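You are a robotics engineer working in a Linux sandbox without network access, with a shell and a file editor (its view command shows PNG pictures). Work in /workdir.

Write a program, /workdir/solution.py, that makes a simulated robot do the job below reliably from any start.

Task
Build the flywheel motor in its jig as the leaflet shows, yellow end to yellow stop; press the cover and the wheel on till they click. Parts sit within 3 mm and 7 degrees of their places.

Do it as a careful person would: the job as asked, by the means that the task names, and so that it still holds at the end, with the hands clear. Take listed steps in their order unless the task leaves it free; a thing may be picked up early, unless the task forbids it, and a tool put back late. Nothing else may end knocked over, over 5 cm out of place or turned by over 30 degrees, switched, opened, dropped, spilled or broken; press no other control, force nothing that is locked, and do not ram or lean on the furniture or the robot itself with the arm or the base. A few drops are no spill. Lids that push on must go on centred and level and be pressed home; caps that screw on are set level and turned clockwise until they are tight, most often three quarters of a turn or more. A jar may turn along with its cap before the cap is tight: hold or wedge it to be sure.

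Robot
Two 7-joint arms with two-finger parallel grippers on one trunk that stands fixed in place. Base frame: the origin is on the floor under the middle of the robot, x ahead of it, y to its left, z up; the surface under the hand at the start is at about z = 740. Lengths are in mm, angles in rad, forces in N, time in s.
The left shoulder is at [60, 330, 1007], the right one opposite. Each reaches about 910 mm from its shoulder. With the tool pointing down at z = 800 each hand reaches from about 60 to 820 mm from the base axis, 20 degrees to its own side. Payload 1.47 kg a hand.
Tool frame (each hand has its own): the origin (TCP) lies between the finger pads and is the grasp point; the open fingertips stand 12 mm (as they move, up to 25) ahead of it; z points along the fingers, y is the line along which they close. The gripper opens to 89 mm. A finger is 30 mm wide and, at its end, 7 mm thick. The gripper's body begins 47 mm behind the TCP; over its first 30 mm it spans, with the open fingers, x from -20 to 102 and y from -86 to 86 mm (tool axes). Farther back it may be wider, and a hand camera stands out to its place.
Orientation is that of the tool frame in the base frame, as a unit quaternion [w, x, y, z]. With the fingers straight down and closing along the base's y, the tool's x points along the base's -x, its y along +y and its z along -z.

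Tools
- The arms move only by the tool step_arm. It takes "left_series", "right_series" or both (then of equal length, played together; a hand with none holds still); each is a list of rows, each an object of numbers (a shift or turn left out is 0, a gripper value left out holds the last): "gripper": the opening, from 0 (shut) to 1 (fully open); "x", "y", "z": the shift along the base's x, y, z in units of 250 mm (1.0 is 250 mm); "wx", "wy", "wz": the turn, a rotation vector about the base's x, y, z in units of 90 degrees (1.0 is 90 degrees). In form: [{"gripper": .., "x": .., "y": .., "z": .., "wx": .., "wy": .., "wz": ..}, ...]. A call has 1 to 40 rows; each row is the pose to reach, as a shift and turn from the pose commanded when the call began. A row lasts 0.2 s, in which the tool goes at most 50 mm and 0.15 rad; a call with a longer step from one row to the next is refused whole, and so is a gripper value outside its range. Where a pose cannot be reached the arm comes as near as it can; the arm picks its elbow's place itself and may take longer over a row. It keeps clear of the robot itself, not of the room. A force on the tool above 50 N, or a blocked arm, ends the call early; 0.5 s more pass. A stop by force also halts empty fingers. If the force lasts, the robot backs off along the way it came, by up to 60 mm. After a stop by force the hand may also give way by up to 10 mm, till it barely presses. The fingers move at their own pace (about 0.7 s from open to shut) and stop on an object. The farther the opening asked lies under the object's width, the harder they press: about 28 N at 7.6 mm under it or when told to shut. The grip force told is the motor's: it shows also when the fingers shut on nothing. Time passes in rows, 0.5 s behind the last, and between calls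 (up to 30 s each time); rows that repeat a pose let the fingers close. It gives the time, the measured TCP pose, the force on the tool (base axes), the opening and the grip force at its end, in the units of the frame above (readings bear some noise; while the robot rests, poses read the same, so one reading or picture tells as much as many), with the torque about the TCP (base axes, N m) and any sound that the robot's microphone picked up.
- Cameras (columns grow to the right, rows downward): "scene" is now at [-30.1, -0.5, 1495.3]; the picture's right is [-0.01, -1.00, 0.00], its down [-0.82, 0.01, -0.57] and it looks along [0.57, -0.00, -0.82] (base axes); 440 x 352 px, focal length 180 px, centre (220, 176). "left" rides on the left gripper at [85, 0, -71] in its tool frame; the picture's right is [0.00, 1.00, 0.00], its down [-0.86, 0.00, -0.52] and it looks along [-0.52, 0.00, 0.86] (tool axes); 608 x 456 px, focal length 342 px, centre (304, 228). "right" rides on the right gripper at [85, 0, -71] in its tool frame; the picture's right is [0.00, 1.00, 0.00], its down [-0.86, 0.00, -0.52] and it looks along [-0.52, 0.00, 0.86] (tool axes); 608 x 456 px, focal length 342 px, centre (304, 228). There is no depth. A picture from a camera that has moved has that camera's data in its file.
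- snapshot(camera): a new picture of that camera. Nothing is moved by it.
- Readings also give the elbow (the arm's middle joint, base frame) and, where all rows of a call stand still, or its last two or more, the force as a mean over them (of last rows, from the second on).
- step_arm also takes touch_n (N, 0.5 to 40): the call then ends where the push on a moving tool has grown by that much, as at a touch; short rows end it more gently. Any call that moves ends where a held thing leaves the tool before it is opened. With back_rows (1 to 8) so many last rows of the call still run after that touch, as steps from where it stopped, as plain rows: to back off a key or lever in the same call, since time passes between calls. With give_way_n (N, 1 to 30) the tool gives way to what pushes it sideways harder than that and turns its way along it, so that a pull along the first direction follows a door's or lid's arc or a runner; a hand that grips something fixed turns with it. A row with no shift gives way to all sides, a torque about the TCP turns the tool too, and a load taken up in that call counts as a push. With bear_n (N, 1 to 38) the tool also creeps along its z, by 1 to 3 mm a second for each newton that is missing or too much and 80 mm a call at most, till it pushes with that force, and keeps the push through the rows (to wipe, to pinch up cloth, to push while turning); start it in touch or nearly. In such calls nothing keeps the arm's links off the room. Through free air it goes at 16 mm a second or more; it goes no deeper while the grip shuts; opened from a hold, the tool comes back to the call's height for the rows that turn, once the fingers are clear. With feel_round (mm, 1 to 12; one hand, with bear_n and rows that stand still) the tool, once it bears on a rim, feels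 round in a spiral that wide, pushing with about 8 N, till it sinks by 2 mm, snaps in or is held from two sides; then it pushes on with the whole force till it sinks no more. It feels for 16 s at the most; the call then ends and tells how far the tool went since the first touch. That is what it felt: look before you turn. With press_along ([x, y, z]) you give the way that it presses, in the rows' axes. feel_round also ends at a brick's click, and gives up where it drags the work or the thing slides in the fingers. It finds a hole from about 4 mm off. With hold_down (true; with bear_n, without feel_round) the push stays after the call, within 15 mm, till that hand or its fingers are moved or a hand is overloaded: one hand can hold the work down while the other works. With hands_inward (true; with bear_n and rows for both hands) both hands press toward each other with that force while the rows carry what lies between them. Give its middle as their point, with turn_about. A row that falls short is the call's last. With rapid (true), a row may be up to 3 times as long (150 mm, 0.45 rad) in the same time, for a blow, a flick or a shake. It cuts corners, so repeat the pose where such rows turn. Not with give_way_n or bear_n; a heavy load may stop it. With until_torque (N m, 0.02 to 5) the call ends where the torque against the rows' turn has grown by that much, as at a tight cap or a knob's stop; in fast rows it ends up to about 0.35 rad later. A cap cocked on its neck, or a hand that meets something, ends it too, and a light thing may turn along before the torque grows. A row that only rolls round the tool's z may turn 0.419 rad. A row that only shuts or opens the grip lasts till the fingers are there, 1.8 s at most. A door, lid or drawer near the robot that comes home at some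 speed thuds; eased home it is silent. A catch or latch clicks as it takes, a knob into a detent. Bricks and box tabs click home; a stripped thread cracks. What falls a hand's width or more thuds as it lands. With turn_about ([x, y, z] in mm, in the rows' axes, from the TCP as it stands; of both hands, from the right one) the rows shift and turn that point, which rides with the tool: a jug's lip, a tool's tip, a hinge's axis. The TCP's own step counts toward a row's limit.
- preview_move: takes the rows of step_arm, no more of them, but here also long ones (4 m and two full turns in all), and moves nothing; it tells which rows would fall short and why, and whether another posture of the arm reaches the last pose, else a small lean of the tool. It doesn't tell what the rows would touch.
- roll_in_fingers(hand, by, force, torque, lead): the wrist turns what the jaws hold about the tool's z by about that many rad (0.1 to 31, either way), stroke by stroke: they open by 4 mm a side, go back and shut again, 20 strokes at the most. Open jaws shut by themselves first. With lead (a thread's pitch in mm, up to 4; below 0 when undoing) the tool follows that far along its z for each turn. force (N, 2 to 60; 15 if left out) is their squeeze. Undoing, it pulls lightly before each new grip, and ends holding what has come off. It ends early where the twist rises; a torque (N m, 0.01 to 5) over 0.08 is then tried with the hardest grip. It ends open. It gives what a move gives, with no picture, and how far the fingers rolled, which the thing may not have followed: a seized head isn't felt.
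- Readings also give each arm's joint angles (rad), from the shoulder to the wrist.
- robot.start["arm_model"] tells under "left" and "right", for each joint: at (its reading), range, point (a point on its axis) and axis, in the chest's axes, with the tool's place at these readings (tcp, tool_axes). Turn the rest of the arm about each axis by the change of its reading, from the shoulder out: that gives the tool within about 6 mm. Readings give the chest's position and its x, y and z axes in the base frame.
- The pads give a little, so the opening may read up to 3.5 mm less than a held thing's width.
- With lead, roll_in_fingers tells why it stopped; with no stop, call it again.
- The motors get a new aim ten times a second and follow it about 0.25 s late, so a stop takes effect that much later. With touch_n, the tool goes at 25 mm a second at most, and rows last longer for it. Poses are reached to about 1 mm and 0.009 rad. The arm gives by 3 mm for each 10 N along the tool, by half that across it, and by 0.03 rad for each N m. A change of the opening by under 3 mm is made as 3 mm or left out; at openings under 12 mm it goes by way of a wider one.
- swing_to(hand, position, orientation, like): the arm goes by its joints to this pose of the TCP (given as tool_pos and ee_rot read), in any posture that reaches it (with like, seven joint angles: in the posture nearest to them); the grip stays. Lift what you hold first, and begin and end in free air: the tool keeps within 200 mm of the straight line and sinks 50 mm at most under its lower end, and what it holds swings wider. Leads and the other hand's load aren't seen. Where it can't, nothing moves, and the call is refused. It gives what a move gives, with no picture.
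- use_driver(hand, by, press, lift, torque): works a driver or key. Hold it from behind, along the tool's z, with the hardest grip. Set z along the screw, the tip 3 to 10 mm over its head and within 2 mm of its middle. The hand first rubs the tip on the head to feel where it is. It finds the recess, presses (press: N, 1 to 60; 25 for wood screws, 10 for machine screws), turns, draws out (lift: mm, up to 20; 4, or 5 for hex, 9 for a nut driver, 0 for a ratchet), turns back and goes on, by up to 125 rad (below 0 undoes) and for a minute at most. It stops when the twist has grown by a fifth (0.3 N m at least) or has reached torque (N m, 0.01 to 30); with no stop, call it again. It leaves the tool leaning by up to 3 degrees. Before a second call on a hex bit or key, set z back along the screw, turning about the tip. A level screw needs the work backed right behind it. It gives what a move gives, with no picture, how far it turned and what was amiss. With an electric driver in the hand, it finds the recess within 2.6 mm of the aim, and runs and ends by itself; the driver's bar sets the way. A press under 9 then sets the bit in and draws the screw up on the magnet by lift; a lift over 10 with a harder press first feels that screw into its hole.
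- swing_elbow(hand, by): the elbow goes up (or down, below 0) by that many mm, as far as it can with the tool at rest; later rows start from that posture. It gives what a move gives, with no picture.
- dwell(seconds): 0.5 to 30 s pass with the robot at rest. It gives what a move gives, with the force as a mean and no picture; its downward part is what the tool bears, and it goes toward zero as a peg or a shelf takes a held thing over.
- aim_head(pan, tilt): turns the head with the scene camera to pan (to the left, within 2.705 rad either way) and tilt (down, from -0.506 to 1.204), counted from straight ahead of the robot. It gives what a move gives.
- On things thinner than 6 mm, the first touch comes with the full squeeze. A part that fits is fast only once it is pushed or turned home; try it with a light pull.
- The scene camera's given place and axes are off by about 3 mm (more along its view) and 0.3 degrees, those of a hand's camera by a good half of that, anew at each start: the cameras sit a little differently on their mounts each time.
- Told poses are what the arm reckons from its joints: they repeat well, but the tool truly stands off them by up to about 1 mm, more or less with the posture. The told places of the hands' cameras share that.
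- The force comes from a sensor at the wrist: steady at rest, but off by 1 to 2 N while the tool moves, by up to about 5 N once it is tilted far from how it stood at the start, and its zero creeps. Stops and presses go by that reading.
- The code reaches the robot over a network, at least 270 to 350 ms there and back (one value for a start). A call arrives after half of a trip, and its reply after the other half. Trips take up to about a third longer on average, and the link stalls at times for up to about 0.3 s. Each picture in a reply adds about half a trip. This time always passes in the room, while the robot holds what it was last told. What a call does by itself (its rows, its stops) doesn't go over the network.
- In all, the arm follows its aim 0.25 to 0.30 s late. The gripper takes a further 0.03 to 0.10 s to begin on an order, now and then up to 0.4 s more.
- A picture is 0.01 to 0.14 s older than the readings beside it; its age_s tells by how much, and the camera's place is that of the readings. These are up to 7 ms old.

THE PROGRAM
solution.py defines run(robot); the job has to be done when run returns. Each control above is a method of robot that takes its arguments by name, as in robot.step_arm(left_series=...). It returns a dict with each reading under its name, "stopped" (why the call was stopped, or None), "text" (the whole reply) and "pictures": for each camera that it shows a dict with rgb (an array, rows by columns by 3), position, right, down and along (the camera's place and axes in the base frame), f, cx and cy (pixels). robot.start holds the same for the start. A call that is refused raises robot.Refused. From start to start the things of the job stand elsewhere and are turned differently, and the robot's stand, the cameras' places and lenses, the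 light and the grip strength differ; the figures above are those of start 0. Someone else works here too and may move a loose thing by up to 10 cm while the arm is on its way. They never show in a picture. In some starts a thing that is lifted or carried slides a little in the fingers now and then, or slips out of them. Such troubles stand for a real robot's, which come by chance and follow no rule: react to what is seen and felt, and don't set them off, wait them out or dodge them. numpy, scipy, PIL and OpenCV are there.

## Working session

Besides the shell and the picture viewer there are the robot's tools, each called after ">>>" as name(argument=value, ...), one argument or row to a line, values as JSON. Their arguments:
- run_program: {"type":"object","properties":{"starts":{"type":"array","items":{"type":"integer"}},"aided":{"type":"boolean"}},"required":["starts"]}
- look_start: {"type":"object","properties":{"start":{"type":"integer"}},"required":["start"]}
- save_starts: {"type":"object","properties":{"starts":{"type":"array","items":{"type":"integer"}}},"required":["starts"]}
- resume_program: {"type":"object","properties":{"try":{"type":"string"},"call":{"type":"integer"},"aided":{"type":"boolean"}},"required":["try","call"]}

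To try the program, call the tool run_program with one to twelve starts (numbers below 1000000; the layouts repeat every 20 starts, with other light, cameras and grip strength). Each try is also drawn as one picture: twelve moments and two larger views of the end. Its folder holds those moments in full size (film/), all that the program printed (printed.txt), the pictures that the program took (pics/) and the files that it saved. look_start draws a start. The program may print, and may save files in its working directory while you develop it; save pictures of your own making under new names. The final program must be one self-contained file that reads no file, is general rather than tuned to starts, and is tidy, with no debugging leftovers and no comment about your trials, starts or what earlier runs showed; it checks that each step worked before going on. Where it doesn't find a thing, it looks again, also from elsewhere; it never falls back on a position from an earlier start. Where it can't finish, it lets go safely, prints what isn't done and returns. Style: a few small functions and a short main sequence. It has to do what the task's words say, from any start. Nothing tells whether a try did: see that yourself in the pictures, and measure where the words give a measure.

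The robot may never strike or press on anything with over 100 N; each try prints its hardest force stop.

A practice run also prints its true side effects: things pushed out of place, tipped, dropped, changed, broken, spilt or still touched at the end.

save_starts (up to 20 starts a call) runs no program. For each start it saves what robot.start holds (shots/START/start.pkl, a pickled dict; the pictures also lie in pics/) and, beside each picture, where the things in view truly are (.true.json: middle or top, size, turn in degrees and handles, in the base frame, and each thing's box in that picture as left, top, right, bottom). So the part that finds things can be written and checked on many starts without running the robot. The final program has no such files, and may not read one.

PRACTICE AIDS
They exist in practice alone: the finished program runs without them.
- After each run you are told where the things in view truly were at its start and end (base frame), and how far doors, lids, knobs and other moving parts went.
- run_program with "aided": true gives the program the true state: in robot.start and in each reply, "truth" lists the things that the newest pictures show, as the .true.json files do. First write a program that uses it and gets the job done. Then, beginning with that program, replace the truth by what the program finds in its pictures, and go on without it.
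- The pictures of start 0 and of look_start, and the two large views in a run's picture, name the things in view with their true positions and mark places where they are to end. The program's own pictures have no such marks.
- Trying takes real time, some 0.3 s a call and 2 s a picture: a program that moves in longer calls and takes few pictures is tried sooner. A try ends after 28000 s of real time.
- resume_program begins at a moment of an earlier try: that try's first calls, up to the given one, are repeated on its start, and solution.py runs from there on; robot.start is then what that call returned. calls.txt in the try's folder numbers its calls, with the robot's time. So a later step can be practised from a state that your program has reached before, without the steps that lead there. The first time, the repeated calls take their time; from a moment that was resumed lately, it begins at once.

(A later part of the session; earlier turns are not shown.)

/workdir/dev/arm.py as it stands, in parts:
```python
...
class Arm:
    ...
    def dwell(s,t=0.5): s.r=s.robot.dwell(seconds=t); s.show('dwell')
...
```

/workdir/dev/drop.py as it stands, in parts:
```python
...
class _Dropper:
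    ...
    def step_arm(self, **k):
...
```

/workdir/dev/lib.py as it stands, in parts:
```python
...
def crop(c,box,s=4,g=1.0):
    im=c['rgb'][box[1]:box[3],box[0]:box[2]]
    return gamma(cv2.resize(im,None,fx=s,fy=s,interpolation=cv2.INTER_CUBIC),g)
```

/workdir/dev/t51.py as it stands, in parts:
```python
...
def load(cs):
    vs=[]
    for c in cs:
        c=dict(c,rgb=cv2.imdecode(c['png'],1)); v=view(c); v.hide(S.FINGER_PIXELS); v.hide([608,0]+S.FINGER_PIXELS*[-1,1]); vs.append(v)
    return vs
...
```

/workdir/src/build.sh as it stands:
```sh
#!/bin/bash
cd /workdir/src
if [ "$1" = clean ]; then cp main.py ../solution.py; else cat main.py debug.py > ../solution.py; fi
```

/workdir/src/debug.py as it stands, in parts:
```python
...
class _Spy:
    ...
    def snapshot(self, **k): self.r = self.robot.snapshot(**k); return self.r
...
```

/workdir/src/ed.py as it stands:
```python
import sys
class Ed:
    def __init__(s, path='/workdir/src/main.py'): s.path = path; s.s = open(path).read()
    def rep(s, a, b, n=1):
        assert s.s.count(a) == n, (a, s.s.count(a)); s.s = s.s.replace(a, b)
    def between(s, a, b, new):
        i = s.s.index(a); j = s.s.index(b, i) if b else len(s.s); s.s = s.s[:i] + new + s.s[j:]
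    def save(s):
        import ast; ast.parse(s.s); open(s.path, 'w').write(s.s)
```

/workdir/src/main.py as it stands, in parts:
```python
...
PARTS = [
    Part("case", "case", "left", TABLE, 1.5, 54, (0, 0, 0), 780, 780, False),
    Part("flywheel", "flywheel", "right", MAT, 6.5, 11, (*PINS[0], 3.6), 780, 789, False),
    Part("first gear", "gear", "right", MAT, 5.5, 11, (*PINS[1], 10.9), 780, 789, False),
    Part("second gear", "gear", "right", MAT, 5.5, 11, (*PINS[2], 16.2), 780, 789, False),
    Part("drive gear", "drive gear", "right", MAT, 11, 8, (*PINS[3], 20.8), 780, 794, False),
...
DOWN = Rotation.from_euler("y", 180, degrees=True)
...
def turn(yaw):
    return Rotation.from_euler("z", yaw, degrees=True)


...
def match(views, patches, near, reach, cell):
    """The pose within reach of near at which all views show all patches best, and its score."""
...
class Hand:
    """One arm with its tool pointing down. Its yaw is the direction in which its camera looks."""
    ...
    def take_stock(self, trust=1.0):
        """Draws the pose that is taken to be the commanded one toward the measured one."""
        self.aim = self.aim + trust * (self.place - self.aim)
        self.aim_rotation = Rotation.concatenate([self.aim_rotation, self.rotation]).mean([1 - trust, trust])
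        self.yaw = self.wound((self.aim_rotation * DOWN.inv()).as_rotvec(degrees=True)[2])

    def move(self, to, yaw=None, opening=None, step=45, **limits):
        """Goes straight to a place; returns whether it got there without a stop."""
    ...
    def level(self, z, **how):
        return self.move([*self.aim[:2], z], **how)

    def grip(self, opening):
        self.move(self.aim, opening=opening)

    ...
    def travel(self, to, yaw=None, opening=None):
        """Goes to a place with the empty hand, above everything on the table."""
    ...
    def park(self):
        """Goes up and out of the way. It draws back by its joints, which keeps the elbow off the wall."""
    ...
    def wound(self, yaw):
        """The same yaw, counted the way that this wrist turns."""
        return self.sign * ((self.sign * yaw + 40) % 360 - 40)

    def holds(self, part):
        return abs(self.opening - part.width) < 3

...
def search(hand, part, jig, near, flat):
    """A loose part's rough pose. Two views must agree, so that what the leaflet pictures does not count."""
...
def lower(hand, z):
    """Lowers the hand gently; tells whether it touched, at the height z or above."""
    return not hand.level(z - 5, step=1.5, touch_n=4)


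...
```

View /workdir/view/b.png

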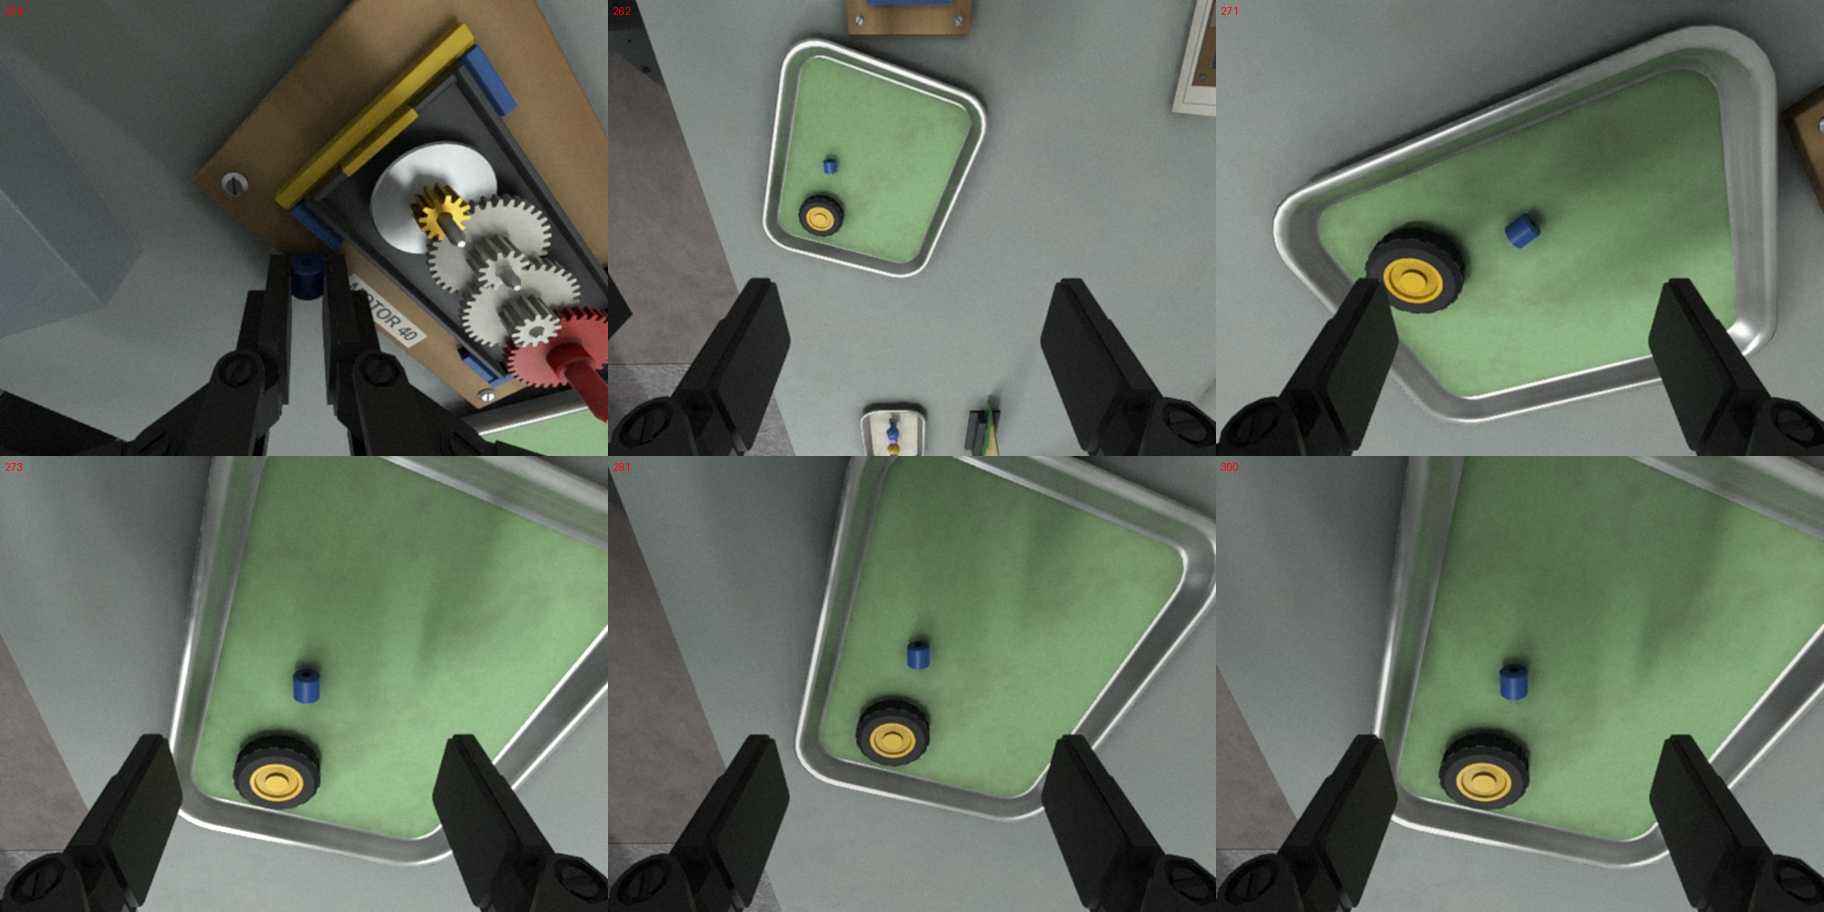

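View /workdir/view/a.png

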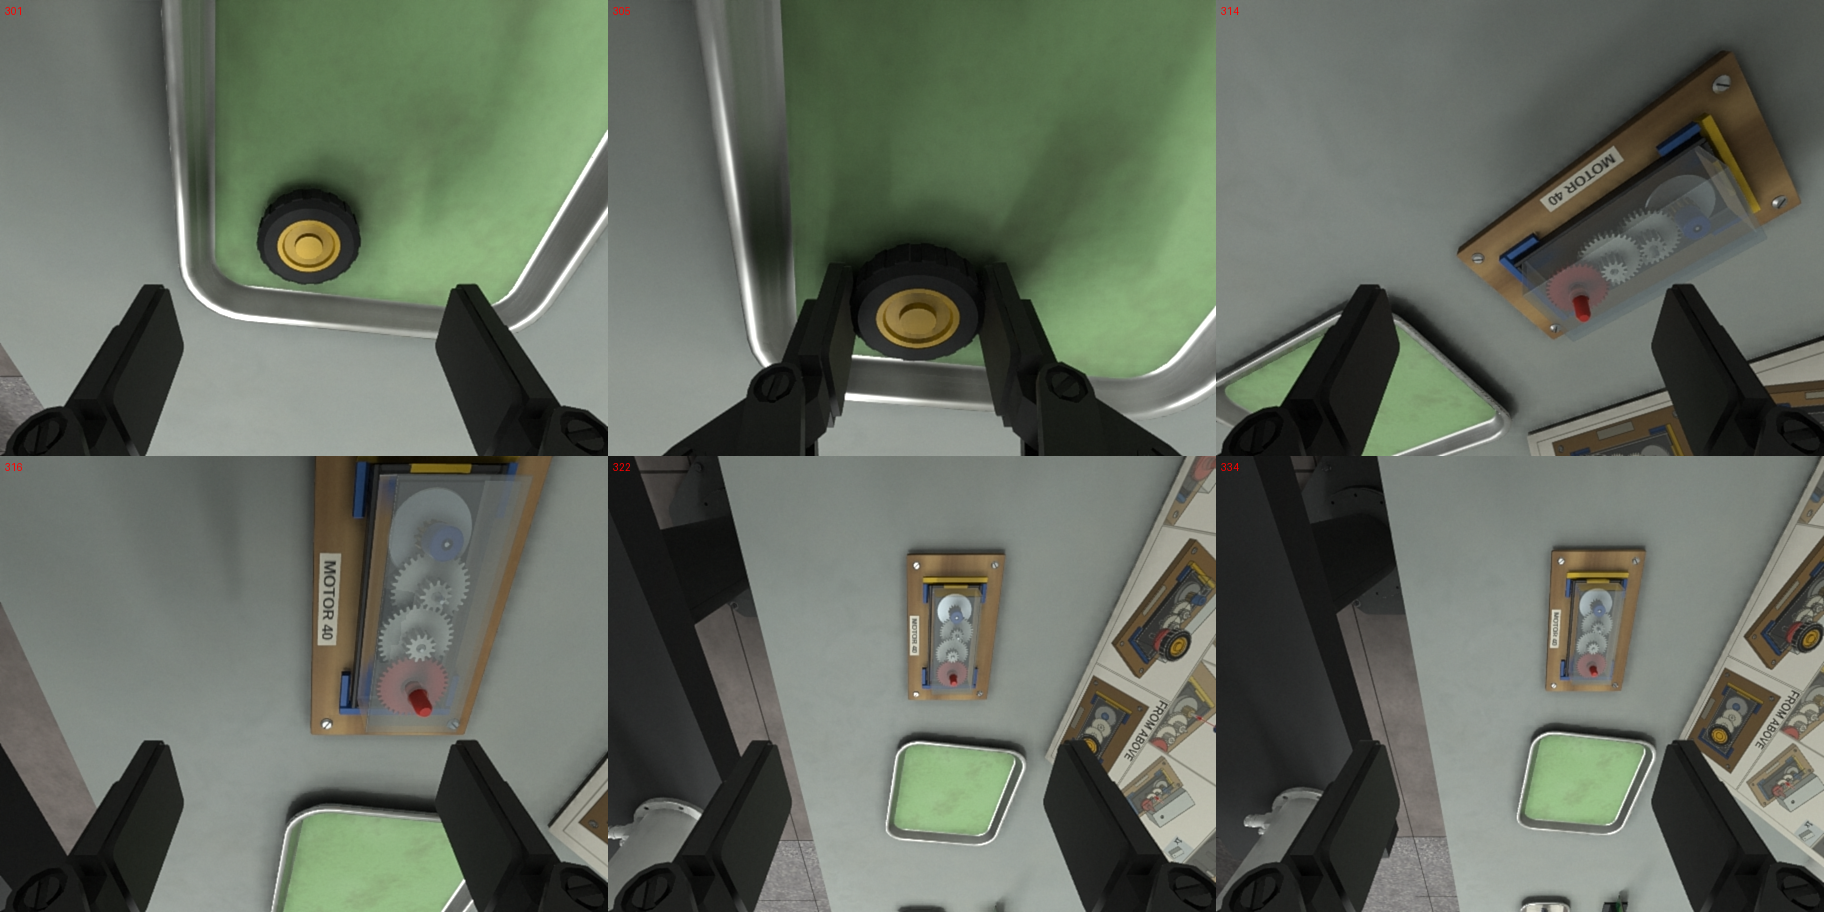

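```bash
cd /workdir; cat src/debug.py; cat dev/mkdrop.sh; ls dev | tr '\n' ' '; cat dev/p.sh dev/ev.sh dev/dq.sh; src/build.sh
```

```text
# ======== debugging hooks (development only)
import pickle, sys, inspect as _inspect
np.set_printoptions(precision=2, suppress=True, linewidth=200)
LOG = []
_F = open('dbg.txt', 'w')
def _p(*a): print(*a, file=_F, flush=True)
def _stack():
    fs = [f for f in _inspect.stack(0) if f.filename == _inspect.stack(0)[0].filename and not f.function.startswith('_') and f.function not in ('run', '<module>')]
    part = next((f.frame.f_locals['part'].name for f in fs if 'part' in f.frame.f_locals), '')
    return part + ':' + '<'.join(f.function for f in fs[:3])
_look0 = Hand.look
class _Spy:
    def __init__(self, robot): self.robot = robot
    def snapshot(self, **k): self.r = self.robot.snapshot(**k); return self.r
def _look(self):
    robot = self.robot; spy = self.robot = _Spy(robot); v = _look0(self); self.robot = robot
    r = spy.r; pic = r['pictures'][self.side]
    LOG.append(dict(tag=_stack(), side=self.side, png=cv2.imencode('.png', pic['rgb'])[1], f=pic['f'], cx=pic['cx'], cy=pic['cy'], place=v.place, axes=v.axes, table=v.table_colour,
                    tool=self.place, q=self.reply[self.side + '_ee_rot'], yaw=self.yaw, opening=self.opening, truth=r.get('truth'), mounts=list(self.mounts)))
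    name = {'case': 'motor case', 'cover': 'motor cover', 'first gear': 'double gear', 'second gear': 'double gear', 'wheel': 'road wheel'}; part = LOG[-1]['tag'].split(':')[0]
    T = [t for t in r.get('truth') or [] if t['name'] == name.get(part, part)]
    t = min(T, key=lambda t: apart(np.array(t['centre']), self.place)) if T else None
    _p('  look', len(LOG) - 1, LOG[-1]['tag'], t and 'TRUE %s foot %.0f yaw %.0f tilt %.0f' % (np.int32(t['centre']), t['foot_top_z'][0], t['yaw'], t['tilt']))
    return v
Hand.look = _look
_move0 = Hand.move
def _move(self, to, yaw=None, opening=None, step=45, **kw):
    ok = _move0(self, to, yaw, opening, step, **kw); r = self.reply; k = self.side + '_'
    extra = [l for l in r['text'].split('\n') if l and not l.startswith(('left_', 'right_', 'time_s', 'chest', 'head pan', 'left joints', 'right joints', 'stopped', 'truth'))]
    stop = (r['stopped'] or '').replace('the force on the tool changed by as much as was asked', 'touch').replace("; the commanded pose now lies on the row's line, as far along as the tool got", '')
    _p('%5.0f %s %-28s to %s yaw %.1f err %s F %s op %.1f/%.0f q %s el %s %s %s %s' % (r['time_s'], self.side[0], _stack()[:28], np.round(to, 1), self.yaw, np.round(self.place - np.array(to), 1), r[k + 'wrist_force'], self.opening, r[k + 'grasp_force'],
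          ','.join('%.1f' % q for q in r[k + 'joint angles']), np.round(r[k + 'elbow'])[1:].astype(int), kw or '', stop and 'STOP ' + stop, extra or ''))
    return ok
Hand.move = _move
_feel0 = Hand.feel_round
def _feel(self):
    _feel0(self); r = self.reply
    _p('%5.0f FEEL at' % r['time_s'], self.place, r[self.side + '_wrist_force'], self.opening, (r['stopped'] or '')[:90], [l for l in r['text'].split('\n') if 'first touch' in l or 'heard' in l])
Hand.feel_round = _feel
_park0 = Hand.park
def _park(self):
    _park0(self); r = self.reply
    _p('%5.0f PARK' % r['time_s'], self.side, self.place, round(self.yaw, 1), np.round(r[self.side + '_joint angles'], 1), np.round(r[self.side + '_elbow']), r['stopped'], [l for l in r['text'].split('\n') if 'leant' in l or 'hardest' in l] or '')
Hand.park = _park
def _wrap(name):
    f = globals()[name]
    def _g(*a, **k):
        out = f(*a, **k)
        if True:
            what = [x if isinstance(x, str) else x.name if isinstance(x, Part) else x[0].tint for x in a if isinstance(x, (str, Part)) or isinstance(x, list) and isinstance(x[0], Patch)]
            _p('     ', name, *what, *[np.round(o, 2) if isinstance(o, (np.ndarray, float, np.floating)) else o for o in (out if isinstance(out, tuple) else [out])])
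        return out
    globals()[name] = _g
for _n in ('measure', 'find_jig', 'search', 'pick', 'caught', 'insert', 'lay_down', 'press'): _wrap(_n)
_run0 = run
def run(robot):
    try: _run0(robot)
    finally: pickle.dump(LOG, open('log.pkl', 'wb'))
#!/bin/bash
# usage: mkdrop.sh "'case','flywheel'" "0.1,1.0" seed
cd /workdir; (cat src/main.py src/debug.py; echo "DROP=[$1]; SPAN=($2); SEED=$3"; cat dev/drop.py) > solution.py
arm.py boxviews.pkl cal.py data.py dq.sh dr.py drop.py el.py ev.sh geo.py held.py lg.py lib.py mkdrop.sh mv.py p.sh segs.npy sheet.py shift.py show.py t1.py t10.py t11.py t12.py t13.py t14.py t15.py t16.py t17.py t18.py t19.py t2.py t20.py t21.py t22.py t23.py t24.py t25.py t26.py t27.py t28.py t3.py t30.py t31.py t32.py t33.py t4.py t40.py t41.py t42.py t5.py t50.py t51.pkl t51.py t52.py t53.py t6.py t7.py t8.py t9.py x1.py x2.py #!/bin/bash
f=/workdir/runs/$1/dbg.txt; [ -f $f ] || f=/workdir/runs/$1/printed.txt
grep -v -E "camera_mount|match warm" $f | sed -E "s/; the commanded pose is now the measured one//; s/stopped in row ([0-9]+) \((left|right) hand\):/r\1/; s/\{'touch_n': ([0-9]+)\}/t\1/; s/ +/ /g; s/<mount//; s/ el \[[^]]*\]//; s/'(left|right) joints allow[^']*'//" | if [ "$2" = q ]; then cat; else sed -E 's/ q [-0-9.,]+//'; fi
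#!/bin/bash
# irregular events of runs
for d in /workdir/runs/$1_start*; do r=$(basename $d); echo "== $r"; /workdir/dev/p.sh $r | grep -E "FEEL|left the tool|False|level<pick.*STOP|force|None$" | grep -v -E "PARK| look |FEEL.*sank" | sed -E 's/r3 it sank and bears again.*the com/sank/; s/.the (left|right) tool went since the first touch//; s/ F \[[^]]*\]//' | cut -c1-150; done
#!/bin/bash
cd /workdir; python3 dev/dr.py $1 | grep -v -E "ok \| [0-9]+ forced #[0-9]+ \[[^]]*\]f7[0-9]+t0 (I7[0-9]+ )+(\. )+P\+ LT S #[0-9]+ \[[^]]*\]f74.t0 I7[0-9]+ \. P\+ insT( pressT)?$" | sed -E 's/FAILED the [a-z ]*/FAILED /; s/(\. ){5,}/..... /g; s/ LT S #[0-9]+ \[[^]]*\]f74.t0 I7[0-9]+ \. P\+ insT/ OK/; s/ forced//' | cut -c1-${2:-240}; python3 dev/dr.py $1 | wc -l
```

>>> run_program(
  starts=[1147,1063],
  aided=true,
)

```text
start 1147: the program ran to its end; ended at 551 s after 246 calls; force stops 0; side effects: none; picture: runs/036_start1147/film.png
truly, at the start (base frame, mm): motor case middle [572.0, 229.0, 755.0], turned 103.0 degrees; flywheel middle [555.0, -205.0, 751.0], turned -98.0 degrees; double gear middle [549.0, -264.0, 750.0], turned -58.0 degrees; double gear middle [487.0, -197.0, 750.0], turned -18.0 degrees; drive gear middle [538.0, -323.0, 757.0], turned 22.0 degrees; collar middle [479.0, -252.0, 750.0], turned -98.0 degrees; motor cover middle [359.0, 198.0, 756.0], turned 109.0 degrees; road wheel middle [472.0, -310.0, 751.0], turned -98.0 degrees; gear tray middle [514.0, -259.0, 748.0], turned -98.0 degrees; leaflet middle [773.0, 11.0, 873.0], turned -99.0 degrees
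truly, at the end (base frame, mm): motor case middle [500.0, 10.0, 765.0], turned -90.0 degrees; motor cover middle [500.0, 10.0, 769.0], turned -90.0 degrees; road wheel middle [500.0, -24.0, 794.0], turned -103.0 degrees; gear tray middle [514.0, -259.0, 748.0], turned -98.0 degrees

start 1063: the program ran to its end; ended at 501 s after 237 calls; force stops 0; side effects: none; picture: runs/036_start1063/film.png
truly, at the start (base frame, mm): motor case middle [540.0, 305.0, 755.0], turned 156.0 degrees; flywheel middle [606.0, -159.0, 751.0], turned -109.0 degrees; double gear middle [589.0, -217.0, 750.0], turned -69.0 degrees; double gear middle [541.0, -139.0, 750.0], turned -29.0 degrees; drive gear middle [567.0, -273.0, 757.0], turned 11.0 degrees; collar middle [523.0, -191.0, 750.0], turned -109.0 degrees; motor cover middle [513.0, 154.0, 756.0], turned 64.0 degrees; road wheel middle [505.0, -247.0, 751.0], turned -109.0 degrees; gear tray middle [556.0, -206.0, 748.0], turned -109.0 degrees
truly, at the end (base frame, mm): motor case middle [600.0, 10.0, 765.0], turned -90.0 degrees; flywheel middle [600.0, 44.0, 761.0], turned -110.0 degrees; double gear middle [599.0, -1.0, 772.0], turned -68.0 degrees; double gear middle [604.0, 21.0, 767.0], turned -28.0 degrees; drive gear middle [600.0, -24.0, 784.0], turned 15.0 degrees; motor cover middle [600.0, 10.0, 769.0], turned -90.0 degrees; road wheel middle [600.0, -24.0, 794.0], turned -109.0 degrees
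```

```bash
cd /workdir; cat dev/drop.py; cat dev/dr.py; cat > solution.py <<'E'
def run(robot):
    print(robot.start['text'][:900])
    for k in range(5):
        r = robot.snapshot(camera='right' if k < 2 else 'scene')
        print(r['time_s'], [(t['name'], t['centre'], t['tilt']) for t in r.get('truth', []) if 'wheel' in t['name']], [l for l in r['text'].split('\n') if 'heard' in l])
    r = robot.dwell(seconds=3)
    print([l for l in r['text'].split('\n') if 'heard' in l])
E
```

```text
# ======== practice only: lets each part go on its way, to exercise the recovery
_D = dict(left=None, gone=0.0)
class _Dropper:
    def __init__(self, robot): self._r = robot
    def __getattr__(self, k): return getattr(self._r, k)
    def step_arm(self, **k):
        key = next(x for x in k if x.endswith('series')); rows = k[key]
        if _D['left'] is None or not _D.get('armed'): return self._r.step_arm(**k)
        xy = np.array([[0, 0]] + [[r.get('x', 0), r.get('y', 0)] for r in rows]) * 250
        cum = np.cumsum(np.linalg.norm(np.diff(xy, axis=0), axis=1))
        if cum[-1] < _D['left']:
            _D['left'] -= cum[-1]; return self._r.step_arm(**k)
        i = int(np.argmax(cum >= _D['left'])); _D['left'] = None
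        k[key] = rows[:i] + [dict(r, gripper=min(1, (_D['width'] + 8) / 89)) for r in (rows + rows[-1:] * 2)[i:i + 2]]
        self._r.step_arm(**k)
        r = self._r.step_arm(**{key: [{'gripper': 0.0}]})
        r['stopped'] = 'the held thing left the tool (forced)'
        return r
_insert1, _mount1 = insert, mount
def insert(hand, part, held, seat):
    if part.name in DROP and part.name not in _D:
        _D[part.name] = 1; _D['width'] = part.width
        total = np.linalg.norm(np.diff([hand.place[:2]] + [p[:2] for p, _ in approach(part, hand.place, seat)], axis=0), axis=1).sum()
        _D['left'] = _rng.uniform(*SPAN) * total if SPAN[1] <= 1 else max(total - _rng.uniform(*SPAN), 1)
    _D['armed'] = True
    try: return _insert1(hand, part, held, seat)
    finally: _D['armed'] = False
def mount(hand, part, jig, home):
    try:
        _mount1(hand, part, jig, home); _p('RESULT', part.name, 'ok')
    except Trouble as t:
        _p('RESULT', part.name, 'FAILED', t)
        if part.name in ('case', 'flywheel'): raise
    if part.name == DROP[-1]: raise Trouble('end of practice')
_run1 = run
def run(robot):
    global _rng
    _rng = np.random.default_rng(int(abs(robot.start['left_tool_pos'][0]) * 10) + SEED)
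    _run1(_Dropper(robot))
import sys,glob,re
for d in sorted(glob.glob('/workdir/runs/'+sys.argv[1]+'_*')):
    out=[];cur=None
    for l in open(d+'/dbg.txt'):
        l=re.sub(r' +',' ',l.strip())
        if 'left the tool' in l and cur is None: cur=['%s %s'%(d.split('_start')[1], 'forced' if 'forced' in l else 'REAL')]; last=None
        elif cur is not None:
            m=re.match(r'look (\d+) \S+.*?:inspect\S* TRUE (.*)',l)
            if m and m[2]!=last: cur.append('#%s %s'%(m[1],re.sub(r' yaw \S+','',m[2]).replace('[ ','[').replace(' foot ','f').replace(' tilt ','t'))); last=m[2]
            if l.startswith('measure'): cur.append('I'+('-' if 'None' in l else '%.0f'%float(l.split('[')[1].split()[2])))
            if l.startswith('pick'): cur.append('P'+('-' if 'None' in l else '+'))
            if l.startswith('lay_down') and len(cur)>1: cur.append('L'+l.split()[-1][0])
            if 'level<straddle' in l and 'touch_n' in l: cur.append('.')
            if l.startswith('search'): cur.append('S')
            if l.startswith('insert') and len(cur)>1: cur.append('ins'+l.split()[-1][0])
            if l.startswith('press'): cur.append('press'+l.split()[-1][0])
            if 'force' in l and 'STOP' in l and 'forced' not in l: cur.append('FORCESTOP')
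        if l.startswith('RESULT'):
            if cur or 'FAILED' in l: print(l[7:40],'|',' '.join(cur or [d]))
            cur=None
```

>>> resume_program(
  try="035_start1147",
  call=267,
  aided=true,
)

```text
start 1147: the program crashed; ended at 593 s after 1 calls; force stops 0; side effects: none; picture: runs/037_start1147/film.png
truly, at the start (base frame, mm): motor case middle [572.0, 229.0, 755.0], turned 103.0 degrees; flywheel middle [555.0, -205.0, 751.0], turned -98.0 degrees; double gear middle [549.0, -264.0, 750.0], turned -58.0 degrees; double gear middle [487.0, -197.0, 750.0], turned -18.0 degrees; drive gear middle [538.0, -323.0, 757.0], turned 22.0 degrees; collar middle [479.0, -252.0, 750.0], turned -98.0 degrees; motor cover middle [359.0, 198.0, 756.0], turned 109.0 degrees; road wheel middle [472.0, -310.0, 751.0], turned -98.0 degrees; gear tray middle [514.0, -259.0, 748.0], turned -98.0 degrees; leaflet middle [773.0, 11.0, 873.0], turned -99.0 degrees
truly, at the end (base frame, mm): motor case middle [500.0, 9.0, 765.0], turned -90.0 degrees; flywheel middle [501.0, 43.0, 761.0], turned -98.0 degrees; double gear middle [503.0, 20.0, 767.0], turned -66.0 degrees; double gear middle [499.0, -2.0, 772.0], turned -19.0 degrees; drive gear middle [500.0, -26.0, 784.0], turned 22.0 degrees; collar middle [501.0, 43.0, 775.0], turned -112.0 degrees; motor cover middle [500.0, 9.0, 769.0], turned -90.0 degrees; gear tray middle [514.0, -260.0, 748.0], turned -98.0 degrees; leaflet middle [773.0, 11.0, 873.0], turned -99.0 degrees
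time_s: 592.3
left_tool_pos: [420.1, 300.0, 1179.9]
left_ee_rot: [0.002, -0.382, 0.924, 0.001]
left_wrist_force: [0.5, -0.3, 0.0]
left_torque: [0.04, 0.08, 0.02]
left_opening: 88.9
left_grasp_force: 0.1
left_joint angles: [0.476, -0.342, -0.291, 1.751, -0.099, 1.716, -2.173]
left_elbow: [20.9, 367.0, 1300.0]
right_tool_pos: [447.4, -20.4, 833.1]
right_ee_rot: [0.001, 0.707, 0.708, -0.001]
right_wrist_force: [-1.0, -0.2, 0.5]
right_torque: [0.03, -0.16, 0.0]
right_opening: 0.0
right_grasp_force: 19.3
right_joint angles: [1.693, 0.548, -1.098, 2.08, 0.634, 0.897, -1.342]
right_elbow: [84.8, -152.0, 1245.1]
right joints allow a turn about the tool's z of: [4.712, -1.92]
chest position: [0.1, 0.2, 1007.1]
chest axes: [[1.0, 0.0, 0.0], [0.0, 1.0, -0.0001], [0.0, 0.0001, 1.0]]
head pan, tilt: [0.0, 0.949]
stopped in row 7 (right hand): the held thing left the tool; the commanded pose is now th
Traceback (most recent call last):
  File "solution.py", line 5, in run
    print(r['time_s'], [(t['name'], t['centre'], t['tilt']) for t in r.get('truth', []) if 'wheel' in t['name']], [l for l in r['text'].split('\n') if 'heard' in l])
          ~^^^^^^^^^^
KeyError: 'time_s'
```

```bash
cd /workdir; cat > solution.py <<'E'
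def run(robot):
    print(robot.start['text'][830:1300])
    for k in range(8):
        r = robot.snapshot(camera='right' if k < 1 else 'scene')
        print(k, [(t['name'], t['centre'], t['tilt']) for t in r.get('truth', []) if 'wheel' in t['name'] and 'fly' not in t['name']], [l for l in r['text'].split('\n') if 'heard' in l])
    r = robot.dwell(seconds=3)
    print([l for l in r['text'].split('\n') if 'heard' in l])
E
```

```text
(no output)
```

>>> resume_program(
  try="035_start1147",
  call=267,
  aided=true,
)

```text
start 1147: the program ran to its end; ended at 602 s after 9 calls; force stops 0; side effects: motor wheel is still touched; picture: runs/038_start1147/film.png
truly, at the start (base frame, mm): motor case middle [572.0, 229.0, 755.0], turned 103.0 degrees; flywheel middle [555.0, -205.0, 751.0], turned -98.0 degrees; double gear middle [549.0, -264.0, 750.0], turned -58.0 degrees; double gear middle [487.0, -197.0, 750.0], turned -18.0 degrees; drive gear middle [538.0, -323.0, 757.0], turned 22.0 degrees; collar middle [479.0, -252.0, 750.0], turned -98.0 degrees; motor cover middle [359.0, 198.0, 756.0], turned 109.0 degrees; road wheel middle [472.0, -310.0, 751.0], turned -98.0 degrees; gear tray middle [514.0, -259.0, 748.0], turned -98.0 degrees; leaflet middle [773.0, 11.0, 873.0], turned -99.0 degrees
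truly, at the end (base frame, mm): motor case middle [500.0, 9.0, 765.0], turned -90.0 degrees; flywheel middle [501.0, 43.0, 761.0], turned -98.0 degrees; double gear middle [503.0, 20.0, 767.0], turned -66.0 degrees; double gear middle [499.0, -2.0, 772.0], turned -19.0 degrees; drive gear middle [500.0, -26.0, 784.0], turned 22.0 degrees; collar middle [501.0, 43.0, 775.0], turned -112.0 degrees; motor cover middle [500.0, 9.0, 769.0], turned -90.0 degrees; road wheel middle [499.0, -23.0, 815.0], turned -98.0 degrees; gear tray middle [514.0, -260.0, 748.0], turned -98.0 degrees; leaflet middle [773.0, 11.0, 873.0], turned -99.0 degrees
0.0], [0.0, 0.0, 1.0]]
head pan, tilt: [0.0, 0.949]
0 [('road wheel', [499.0, -23.0, 815.0], 0)] []
1 [('road wheel', [499.0, -23.0, 815.0], 0)] []
2 [('road wheel', [499.0, -23.0, 815.0], 0)] []
3 [('road wheel', [499.0, -23.0, 815.0], 0)] []
4 [('road wheel', [499.0, -23.0, 815.0], 0)] []
5 [('road wheel', [499.0, -23.0, 815.0], 0)] []
6 [('road wheel', [499.0, -23.0, 815.0], 0)] []
7 [('road wheel', [499.0, -23.0, 815.0], 0)] []
[]
```

```bash
cd /workdir; ls runs/037_start1147/* | tr '\n' ' '; python3 - <<'E'
from PIL import Image
im=Image.open('/workdir/runs/037_start1147/film.png'); print(im.size); im.crop((0,im.size[1]-400,1280,im.size[1])).save('/workdir/view/a.png')
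E
```

```text
runs/037_start1147/calls.txt runs/037_start1147/film.png runs/037_start1147/printed.txt runs/037_start1147/solution.py  runs/037_start1147/film: 00_0s.png 01_25s.png 02_51s.png 03_89s.png 04_117s.png 05_153s.png 06_193s.png 07_240s.png 08_309s.png 09_384s.png 10_479s.png 11_593s.png  runs/037_start1147/pics: 312_right.json 312_right.png (1280, 1000)
```

View /workdir/view/a.png

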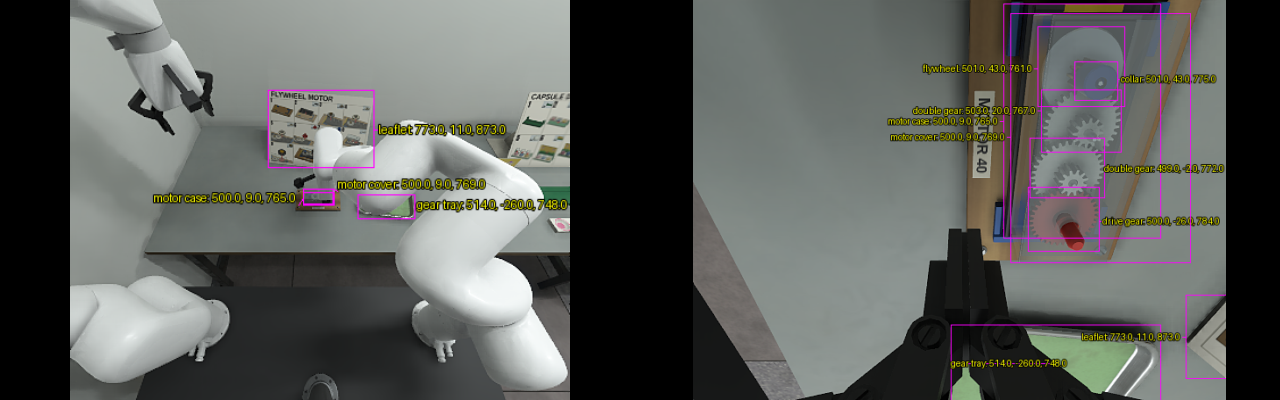

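```bash
cd /workdir; cat > dev/slips.py <<'E'
import sys,glob,re
import numpy as np
for d in sorted(sum([glob.glob('/workdir/runs/'+a+'_*/dbg.txt') for a in sys.argv[1:]],[])):
    L=[re.sub(r' +',' ',l.strip()) for l in open(d)]
    for i,l in enumerate(L):
        if 'left the tool' in l and 'forced' not in l:
            m=re.match(r'(\d+) \w (.*?):(\S+) to \[(.*?)\] yaw (\S+) err \[(.*?)\]',l)
            at=np.array(m[4].split(),float)+np.array(m[6].split(),float)
            row=re.search(r'in row (\d+)',l)[1]
            t=next((re.search(r'TRUE \[(.*?)\] foot (\d+) yaw \S+ tilt (\d+)',x) for x in L[i+1:i+14] if x.startswith('look') and 'TRUE' in x),None)
            s='?' if not t else 'moved %s foot %s tilt %s'%(np.int32(np.array(t[1].split(),float)[:2]-at[:2]),t[2],t[3])
            print(d.split('/')[3].replace('start',''),m[2],m[3][:11],np.int32(at),'r'+row,s)
E
python3 dev/slips.py '0[12]*' '03*' | tail -70
```

```text
018_112 case carry<inser [673 156 804] r9 ?
019_112 flywheel level<carry [ 650 -160  816] r5 ?
020_112 case carry<inser [654 114 804] r15 ?
020_12 cover carry<inser [512 141 839] r4 ?
020_14 flywheel carry<inser [643 -85 820] r5 ?
020_2 flywheel carry<inser [ 471 -166  821] r6 ?
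024_1 flywheel carry<put_o [ 574 -104  820] r5 moved [ 86 131] foot 739 tilt 176
024_4 cover carry<inser [512  65 845] r10 moved [-7 47] foot 740 tilt 0
025_127 case carry<inser [580   9 803] r24 moved [ 1 26] foot 740 tilt 8
025_128 case carry<inser [539 170 804] r14 moved [ 5 33] foot 740 tilt 0
026_134 wheel carry<inser [518 -21 834] r13 moved [-84  -1] foot 740 tilt 180
027_154 drive gear level<trave [683 -92 846] r3 moved [ 13 -10] foot 727 tilt 122
028_163 wheel carry<inser [501 -21 793] r8 moved [-11   1] foot 740 tilt 0
028_164 flywheel level<carry [670  41 820] r7 moved [-1 13] foot 740 tilt 0
028_177 collar carry<inser [470 -10 809] r6 moved [ -1 -47] foot 740 tilt 0
029_180 first gear level<trave [ 461 -158  848] r3 moved [ 1 -9] foot 743 tilt 23
029_180 first gear level<trave [ 465 -169  841] r2 moved [ 3 -1] foot 744 tilt 0
029_182 case carry<inser [529 103 804] r10 moved [16  7] foot 740 tilt 0
029_182 case carry<inser [485  81 803] r18 moved [8 3] foot 740 tilt 0
029_183 cover level<lower [512 152 802] r19 moved [0 0] foot 740 tilt 0
030_203 cover carry<inser [510 150 804] r5 moved [-17   7] foot 740 tilt 0
030_204 flywheel level<carry [ 671 -217  812] r5 moved [0 1] foot 744 tilt 0
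030_206 case carry<inser [447  59 803] r8 moved [32  3] foot 740 tilt 39
031_216 case level<carry [608 137 804] r6 moved [0 0] foot 740 tilt 0
031_216 case level<carry [609 138 805] r7 moved [0 0] foot 740 tilt 0
031_217 case carry<inser [466  94 804] r9 moved [70 16] foot 740 tilt 0
031_217 case carry<inser [448 -39 804] r7 moved [226 191] foot 740 tilt 0
031_217 second gear carry<inser [467 -49 810] r8 moved [  0 -16] foot 740 tilt 0
031_217 wheel carry<inser [450 -73 793] r8 moved [-14 -13] foot 740 tilt 0
031_218 case carry<inser [498   9 803] r6 moved [0 0] foot 740 tilt 0
031_219 case level<carry [532 173 803] r6 moved [0 0] foot 740 tilt 0
031_220 cover carry<inser [476 159 805] r14 moved [13  5] foot 740 tilt 0
032_250 cover level<carry [429   1 845] r9 moved [-25   8] foot 740 tilt 0
033_320 case carry<inser [507   6 809] r8 moved [-31   2] foot 740 tilt 12
033_320 case level<trave [506   8 845] r3 moved [-30   0] foot 740 tilt 12Traceback (most recent call last):
  File "/workdir/dev/slips.py", line 8, in <module>
    at=np.array(m[4].split(),float)+np.array(m[6].split(),float)
                ~^^^
TypeError: 'NoneType' object is not subscriptable
```

```bash
cd /workdir; dev/p.sh 036_start1147 | tail -22 | cut -c1-170; tail -22 runs/036_start1147/calls.txt | tr '\n' ';'; python3 - <<'E'
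import json,glob
f=sorted(glob.glob('/workdir/shots/*/pics/*scene.true.json'))[0]
for t in json.load(open(f)) if isinstance(json.load(open(f)),list) else json.load(open(f))['things']: print({k:v for k,v in t.items() if k in('name','size','centre','foot_top_z')})
E
```

```text
 502 r wheel:level<straddle<pick to [ 471.8 -310.5 768.9] yaw -90.0 err [ 0.1 0.6 -0. ] F [-1.0, 0.0, 0.6] op 60.0/0 t5 
 504 r wheel:grip<pick to [ 471.8 -310.5 768.9] yaw -90.0 err [0.2 0.6 0.1] F [-1.1, 0.0, 0.5] op 46.4/28 
 look 46 wheel:pick TRUE [ 472 -310 752] foot 744 yaw -98 tilt 0
 pick wheel [ 0.55 0.16 -25.46 0. ]
 506 r wheel:level<carry<insert to [ 471.8 -310.5 793.5] yaw -90.0 err [-0.1 0.4 -0.3] F [-1.1, -0.1, 0.1] op 46.4/28 
 509 r wheel:carry<insert to [ 401.7 -152.4 793.5] yaw -90.0 err [ 0. -0.1 -0.1] F [-1.1, -0.1, 0.2] op 46.0/27 
 511 r wheel:carry<insert to [401.7 -22.4 793.5] yaw -90.0 err [-0.4 0.6 -0.1] F [-0.9, -0.1, 0.3] op 46.0/26 
 514 r wheel:level<carry<insert to [401.7 -22.4 833.5] yaw -90.0 err [-0.1 -0.4 -0.7] F [-1.0, 0.0, 0.0] op 46.0/27 
 517 r wheel:carry<insert to [499.7 -22.4 833.5] yaw -90.0 err [ 0.5 0.1 -0.4] F [-1.3, 0.0, 0.2] op 46.0/27 
 521 r wheel:level<lower<insert to [499.7 -22.4 808.7] yaw -90.0 err [ 1. 0.5 12.9] F [-1.2, 0.1, 1.2] op 46.0/27 t4 STOP r12 touch 
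 528 FEEL at [498.1 -24.2 812.6] [-0.5, -0.2, 1.9] 46.0 r3 it sank and bears again, or is held from two sides; the com ['the right tool went since the first touch: [-2.1,
 insert wheel True
 529 r wheel:grip<release to [498.1 -24.2 812.6] yaw -89.8 err [ 0.3 0.3 -0.5] F [-1.3, 0.0, 0.3] op 56.6/0 
 532 r wheel:level<press to [498.1 -24.2 867.8] yaw -89.8 err [ 0.3 0.2 -0.2] F [-1.2, 0.0, 0.2] op 56.6/0 
 533 r wheel:press to [499.8 -22.9 867.8] yaw -89.8 err [-0.1 0. -0.1] F [-1.3, -0.2, 0.3] op 0.0/23 
 537 r wheel:level<press to [499.8 -22.9 799.8] yaw -89.8 err [ 0.6 -0.2 27.1] F [-1.1, -0.4, 1.2] op 0.0/22 t5 STOP r16 touch 
 541 r wheel:level<press to [499.8 -22.9 799.8] yaw -89.8 err [ 3.5 0.4 26.3] F [-1.9, -0.6, 2.9] op 0.0/23 t22 STOP r16 touch ['heard: snap']
 544 r wheel:level<press to [499.8 -22.9 867.8] yaw -90.0 err [ 3.3 0.4 -0.8] F [-1.0, -0.2, 0.3] op 0.0/23 
 press wheel True
 545 r :level<park to [503.1 -22.5 867. ] yaw -90.0 err [ 0.1 0.1 -0.1] F [-1.2, -0.3, 0.3] op 0.0/22 
 548 r :park to [ 560 -300 1130] yaw -45.0 err [ 0.7 -0.4 -0.4] F [-1.3, -0.2, 0.4] op 88.9/0 
 550 PARK right [ 419.6 -300.2 1180.3] -45.0 [ 1.1 -0.5 -0.7 1.7 -0.3 1.8 -2. ] [ 44. -431. 1286.] None 
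225 494.9 s step_arm;226 495.3 s snapshot;227 497.1 s step_arm;228 501.7 s step_arm;229 503.6 s step_arm;230 503.9 s snapshot;231 506.1 s step_arm;232 508.8 s step_arm;233 511.4 s step_arm;234 513.5 s step_arm;235 517.4 s step_arm;236 520.6 s step_arm;237 527.7 s step_arm;238 529.2 s step_arm;239 531.7 s step_arm;240 533.2 s step_arm;241 537.4 s step_arm;242 541.4 s step_arm;243 543.8 s step_arm;244 545.3 s step_arm;245 548.4 s step_arm;246 550.4 s swing_to;{'name': 'motor case', 'centre': [421.0, -2.0, 755.0], 'size': [120.0, 54.0, 31.0], 'foot_top_z': [740.0, 771.0]}
{'name': 'flywheel', 'centre': [491.0, -183.0, 751.0], 'size': [37.0, 37.0, 15.0], 'foot_top_z': [744.0, 759.0]}
{'name': 'double gear', 'centre': [525.0, -233.0, 750.0], 'size': [33.0, 33.0, 13.0], 'foot_top_z': [744.0, 757.0]}
{'name': 'double gear', 'centre': [435.0, -220.0, 750.0], 'size': [33.0, 33.0, 13.0], 'foot_top_z': [744.0, 757.0]}
{'name': 'drive gear', 'centre': [553.0, -286.0, 757.0], 'size': [33.0, 33.0, 26.0], 'foot_top_z': [744.0, 770.0]}
{'name': 'collar', 'centre': [462.0, -268.0, 750.0], 'size': [13.0, 13.0, 12.0], 'foot_top_z': [744.0, 756.0]}
{'name': 'motor cover', 'centre': [534.0, 201.0, 756.0], 'size': [113.0, 47.0, 32.0], 'foot_top_z': [740.0, 772.0]}
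{'name': 'road wheel', 'centre': [494.0, -317.0, 751.0], 'size': [47.0, 47.0, 15.0], 'foot_top_z': [744.0, 759.0]}
{'name': 'gear tray', 'centre': [495.0, -251.0, 748.0], 'size': [220.0, 190.0, 16.0], 'foot_top_z': [740.0, 756.0]}
```

```bash
cd /workdir; cat > dev/wheeldrop.py <<'E'

def run(robot):
    st = dict(robot.start); st['pictures'] = robot.snapshot(camera='right')['pictures']
    class R:
        start = st
        def __getattr__(s, k): return getattr(robot, k)
    hand = Hand(R(), 'right'); part = PARTS[-1]
    seat = np.array([500, -23.5])
    def state():
        hand.level(900); hand.move([*hand.aim[:2], 1000])
        for cam in ('right', 'scene'):
            T = [t for t in robot.snapshot(camera=cam)['truth'] if t['name'] == 'road wheel']
            if T: return T[0]
        hand.park()
        T = [t for t in robot.snapshot(camera='scene')['truth'] if t['name'] == 'road wheel']
        return T[0] if T else None
    flip = 0
    for (ux, uy), d, z in TESTS:
        u = np.array([ux, uy]); hand.level(850)
        hand.move([*(seat + u * (d + 8)), 850], -90); hand.level(z + 25.4, step=10)
        if not hand.gripping: print('slipped'); hand.grip(60)
        else:
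            way = -u * 8 / 250
            robot.step_arm(right_series=[dict(x=way[0] * k, y=way[1] * k, gripper=(0 if k < 2 else 0.62)) for k in (0.5, 1, 2, 3)] + [dict(x=way[0] * 3, y=way[1] * 3)] * 8)
            hand.reply = robot.dwell(seconds=1); hand.take_stock()
        t = state()
        if t is None: print((ux, uy), d, z, 'LOST'); break
        tilt = abs(t['tilt'] - flip)
        print((ux, uy), d, z, 'moved', np.int32(t['centre'][:2] - (seat + u * d)), 'foot', t['foot_top_z'][0], 'tilt', tilt)
        c = np.array(t['centre'])
        if 50 < t['tilt'] < 130 or t['foot_top_z'][0] < 730: break
        hand.travel([*c[:2], 850], -90, 62); hand.level(c[2] + 18, step=3, touch_n=5); hand.grip(0)
        if not hand.holds(part): print('no grip'); break
        if 3 < t['tilt'] < 177:
            hand.level(850); hand.move([514, -260, 850]); hand.level(790); lower(hand, 760); hand.grip(62); hand.level(769); hand.grip(0)
        flip = 0 if t['tilt'] < 90 else 180
    hand.park()
E
mk(){ (cat src/main.py; echo "TESTS=$1"; cat dev/wheeldrop.py) > solution.py; }; mk "[((-1,0),d,808) for d in (70,62,54,48,42,36,30,24,18,10,66,58)]"
```

```text
(no output)
```

>>> resume_program(
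  try="036_start1147",
  call=231,
  aided=true,
)

```text
start 1147: the program ran to its end; ended at 589 s after 37 calls; force stops 0; side effects: none; picture: runs/039_start1147/film.png
truly, at the start (base frame, mm): motor case middle [572.0, 229.0, 755.0], turned 103.0 degrees; flywheel middle [555.0, -205.0, 751.0], turned -98.0 degrees; double gear middle [549.0, -264.0, 750.0], turned -58.0 degrees; double gear middle [487.0, -197.0, 750.0], turned -18.0 degrees; drive gear middle [538.0, -323.0, 757.0], turned 22.0 degrees; collar middle [479.0, -252.0, 750.0], turned -98.0 degrees; motor cover middle [359.0, 198.0, 756.0], turned 109.0 degrees; road wheel middle [472.0, -310.0, 751.0], turned -98.0 degrees; gear tray middle [514.0, -259.0, 748.0], turned -98.0 degrees; leaflet middle [773.0, 11.0, 873.0], turned -99.0 degrees
truly, at the end (base frame, mm): motor case middle [500.0, 10.0, 765.0], turned -90.0 degrees; flywheel middle [500.0, 43.0, 761.0], turned -103.0 degrees; double gear middle [499.0, -2.0, 772.0], turned -19.0 degrees; drive gear middle [501.0, -25.0, 784.0], turned 22.0 degrees; motor cover middle [500.0, 10.0, 769.0], turned -90.0 degrees; road wheel middle [438.0, -25.0, 754.0], turned -101.0 degrees; gear tray middle [514.0, -259.0, 748.0], turned -98.0 degrees
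(-1, 0) 70 808 moved [-4 -2] foot 740.0 tilt 0
(-1, 0) 62 808 moved [-13   0] foot 740.0 tilt 0
(-1, 0) 54 808 moved [-8 -1] foot 738.0 tilt 19
no grip
```

```bash
cd /workdir; cp src/main.py src/main_v5.py; cd src; python3 - <<'E'
from ed import Ed
e=Ed()
e.rep('''    def move(self, to, yaw=None, opening=None, step=45, **limits):
        """Goes straight to a place; returns whether it got there without a stop."""
        to, yaw = np.array(to, float), self.yaw if yaw is None else yaw
        way = to - self.aim
        count = int(np.clip(np.ceil(max(np.linalg.norm(way) / step, abs(yaw - self.yaw) / 7.5)), 1, 38))
        rows = []
        for share in np.arange(1, count + 1) / count:
            rotation = turn(self.yaw + share * (yaw - self.yaw)) * DOWN
''','''    def move(self, to, yaw=None, opening=None, step=45, lean=0, **limits):
        """Goes straight to a place; returns whether it got there without a stop. A lean lifts the camera."""
        to, angles = np.array(to, float), np.array([self.yaw, self.lean])
        way, swing = to - self.aim, [self.yaw if yaw is None else yaw, lean] - angles
        count = int(np.clip(np.ceil(max(np.linalg.norm(way) / step, np.linalg.norm(swing) / 7.5)), 1, 38))
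        rows = []
        for share in np.arange(1, count + 1) / count:
            rotation = Rotation.from_euler("ZY", angles + share * swing, degrees=True) * DOWN
''')
e.rep('''        self.aim, self.aim_rotation, self.yaw = to, rotation, yaw
''','''        self.aim, self.aim_rotation, (self.yaw, self.lean) = to, rotation, angles + swing
''')
e.rep('''        self.yaw = self.wound((self.aim_rotation * DOWN.inv()).as_rotvec(degrees=True)[2])
''','''        yaw, self.lean, _ = (self.aim_rotation * DOWN.inv()).as_euler("ZYX", degrees=True)
        self.yaw = self.wound(yaw)
''')
e.save()
E
cd ..; cat > dev/leantest.py <<'E'

def run(robot):
    hand = Hand(robot, 'right'); Hand(robot, 'left').park(); hand.park()
    for x, y in (428, -346), (610, -246), (559, -120), (476, -302):
        for yaw in -90, -135, -175:
            hand.travel([x, y, 880], yaw, 20)
            ok = hand.move([x, y, 850], lean=80)
            r = hand.reply
            print(x, y, yaw, ok, np.round(hand.place - [x, y, 850]), np.round(hand.rotation.apply([0, 0, 1]), 2), np.round(r['right_joint angles'], 1), np.int32(r['right_elbow']), (r['stopped'] or '')[:50])
            if (x, yaw) in ((559, -90), (428, -175), (610, -175)): robot.snapshot(camera='scene')
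            hand.move([x, y, 880]); hand.park()
E
cat src/main.py dev/leantest.py > solution.py
```

```text
(no output)
```

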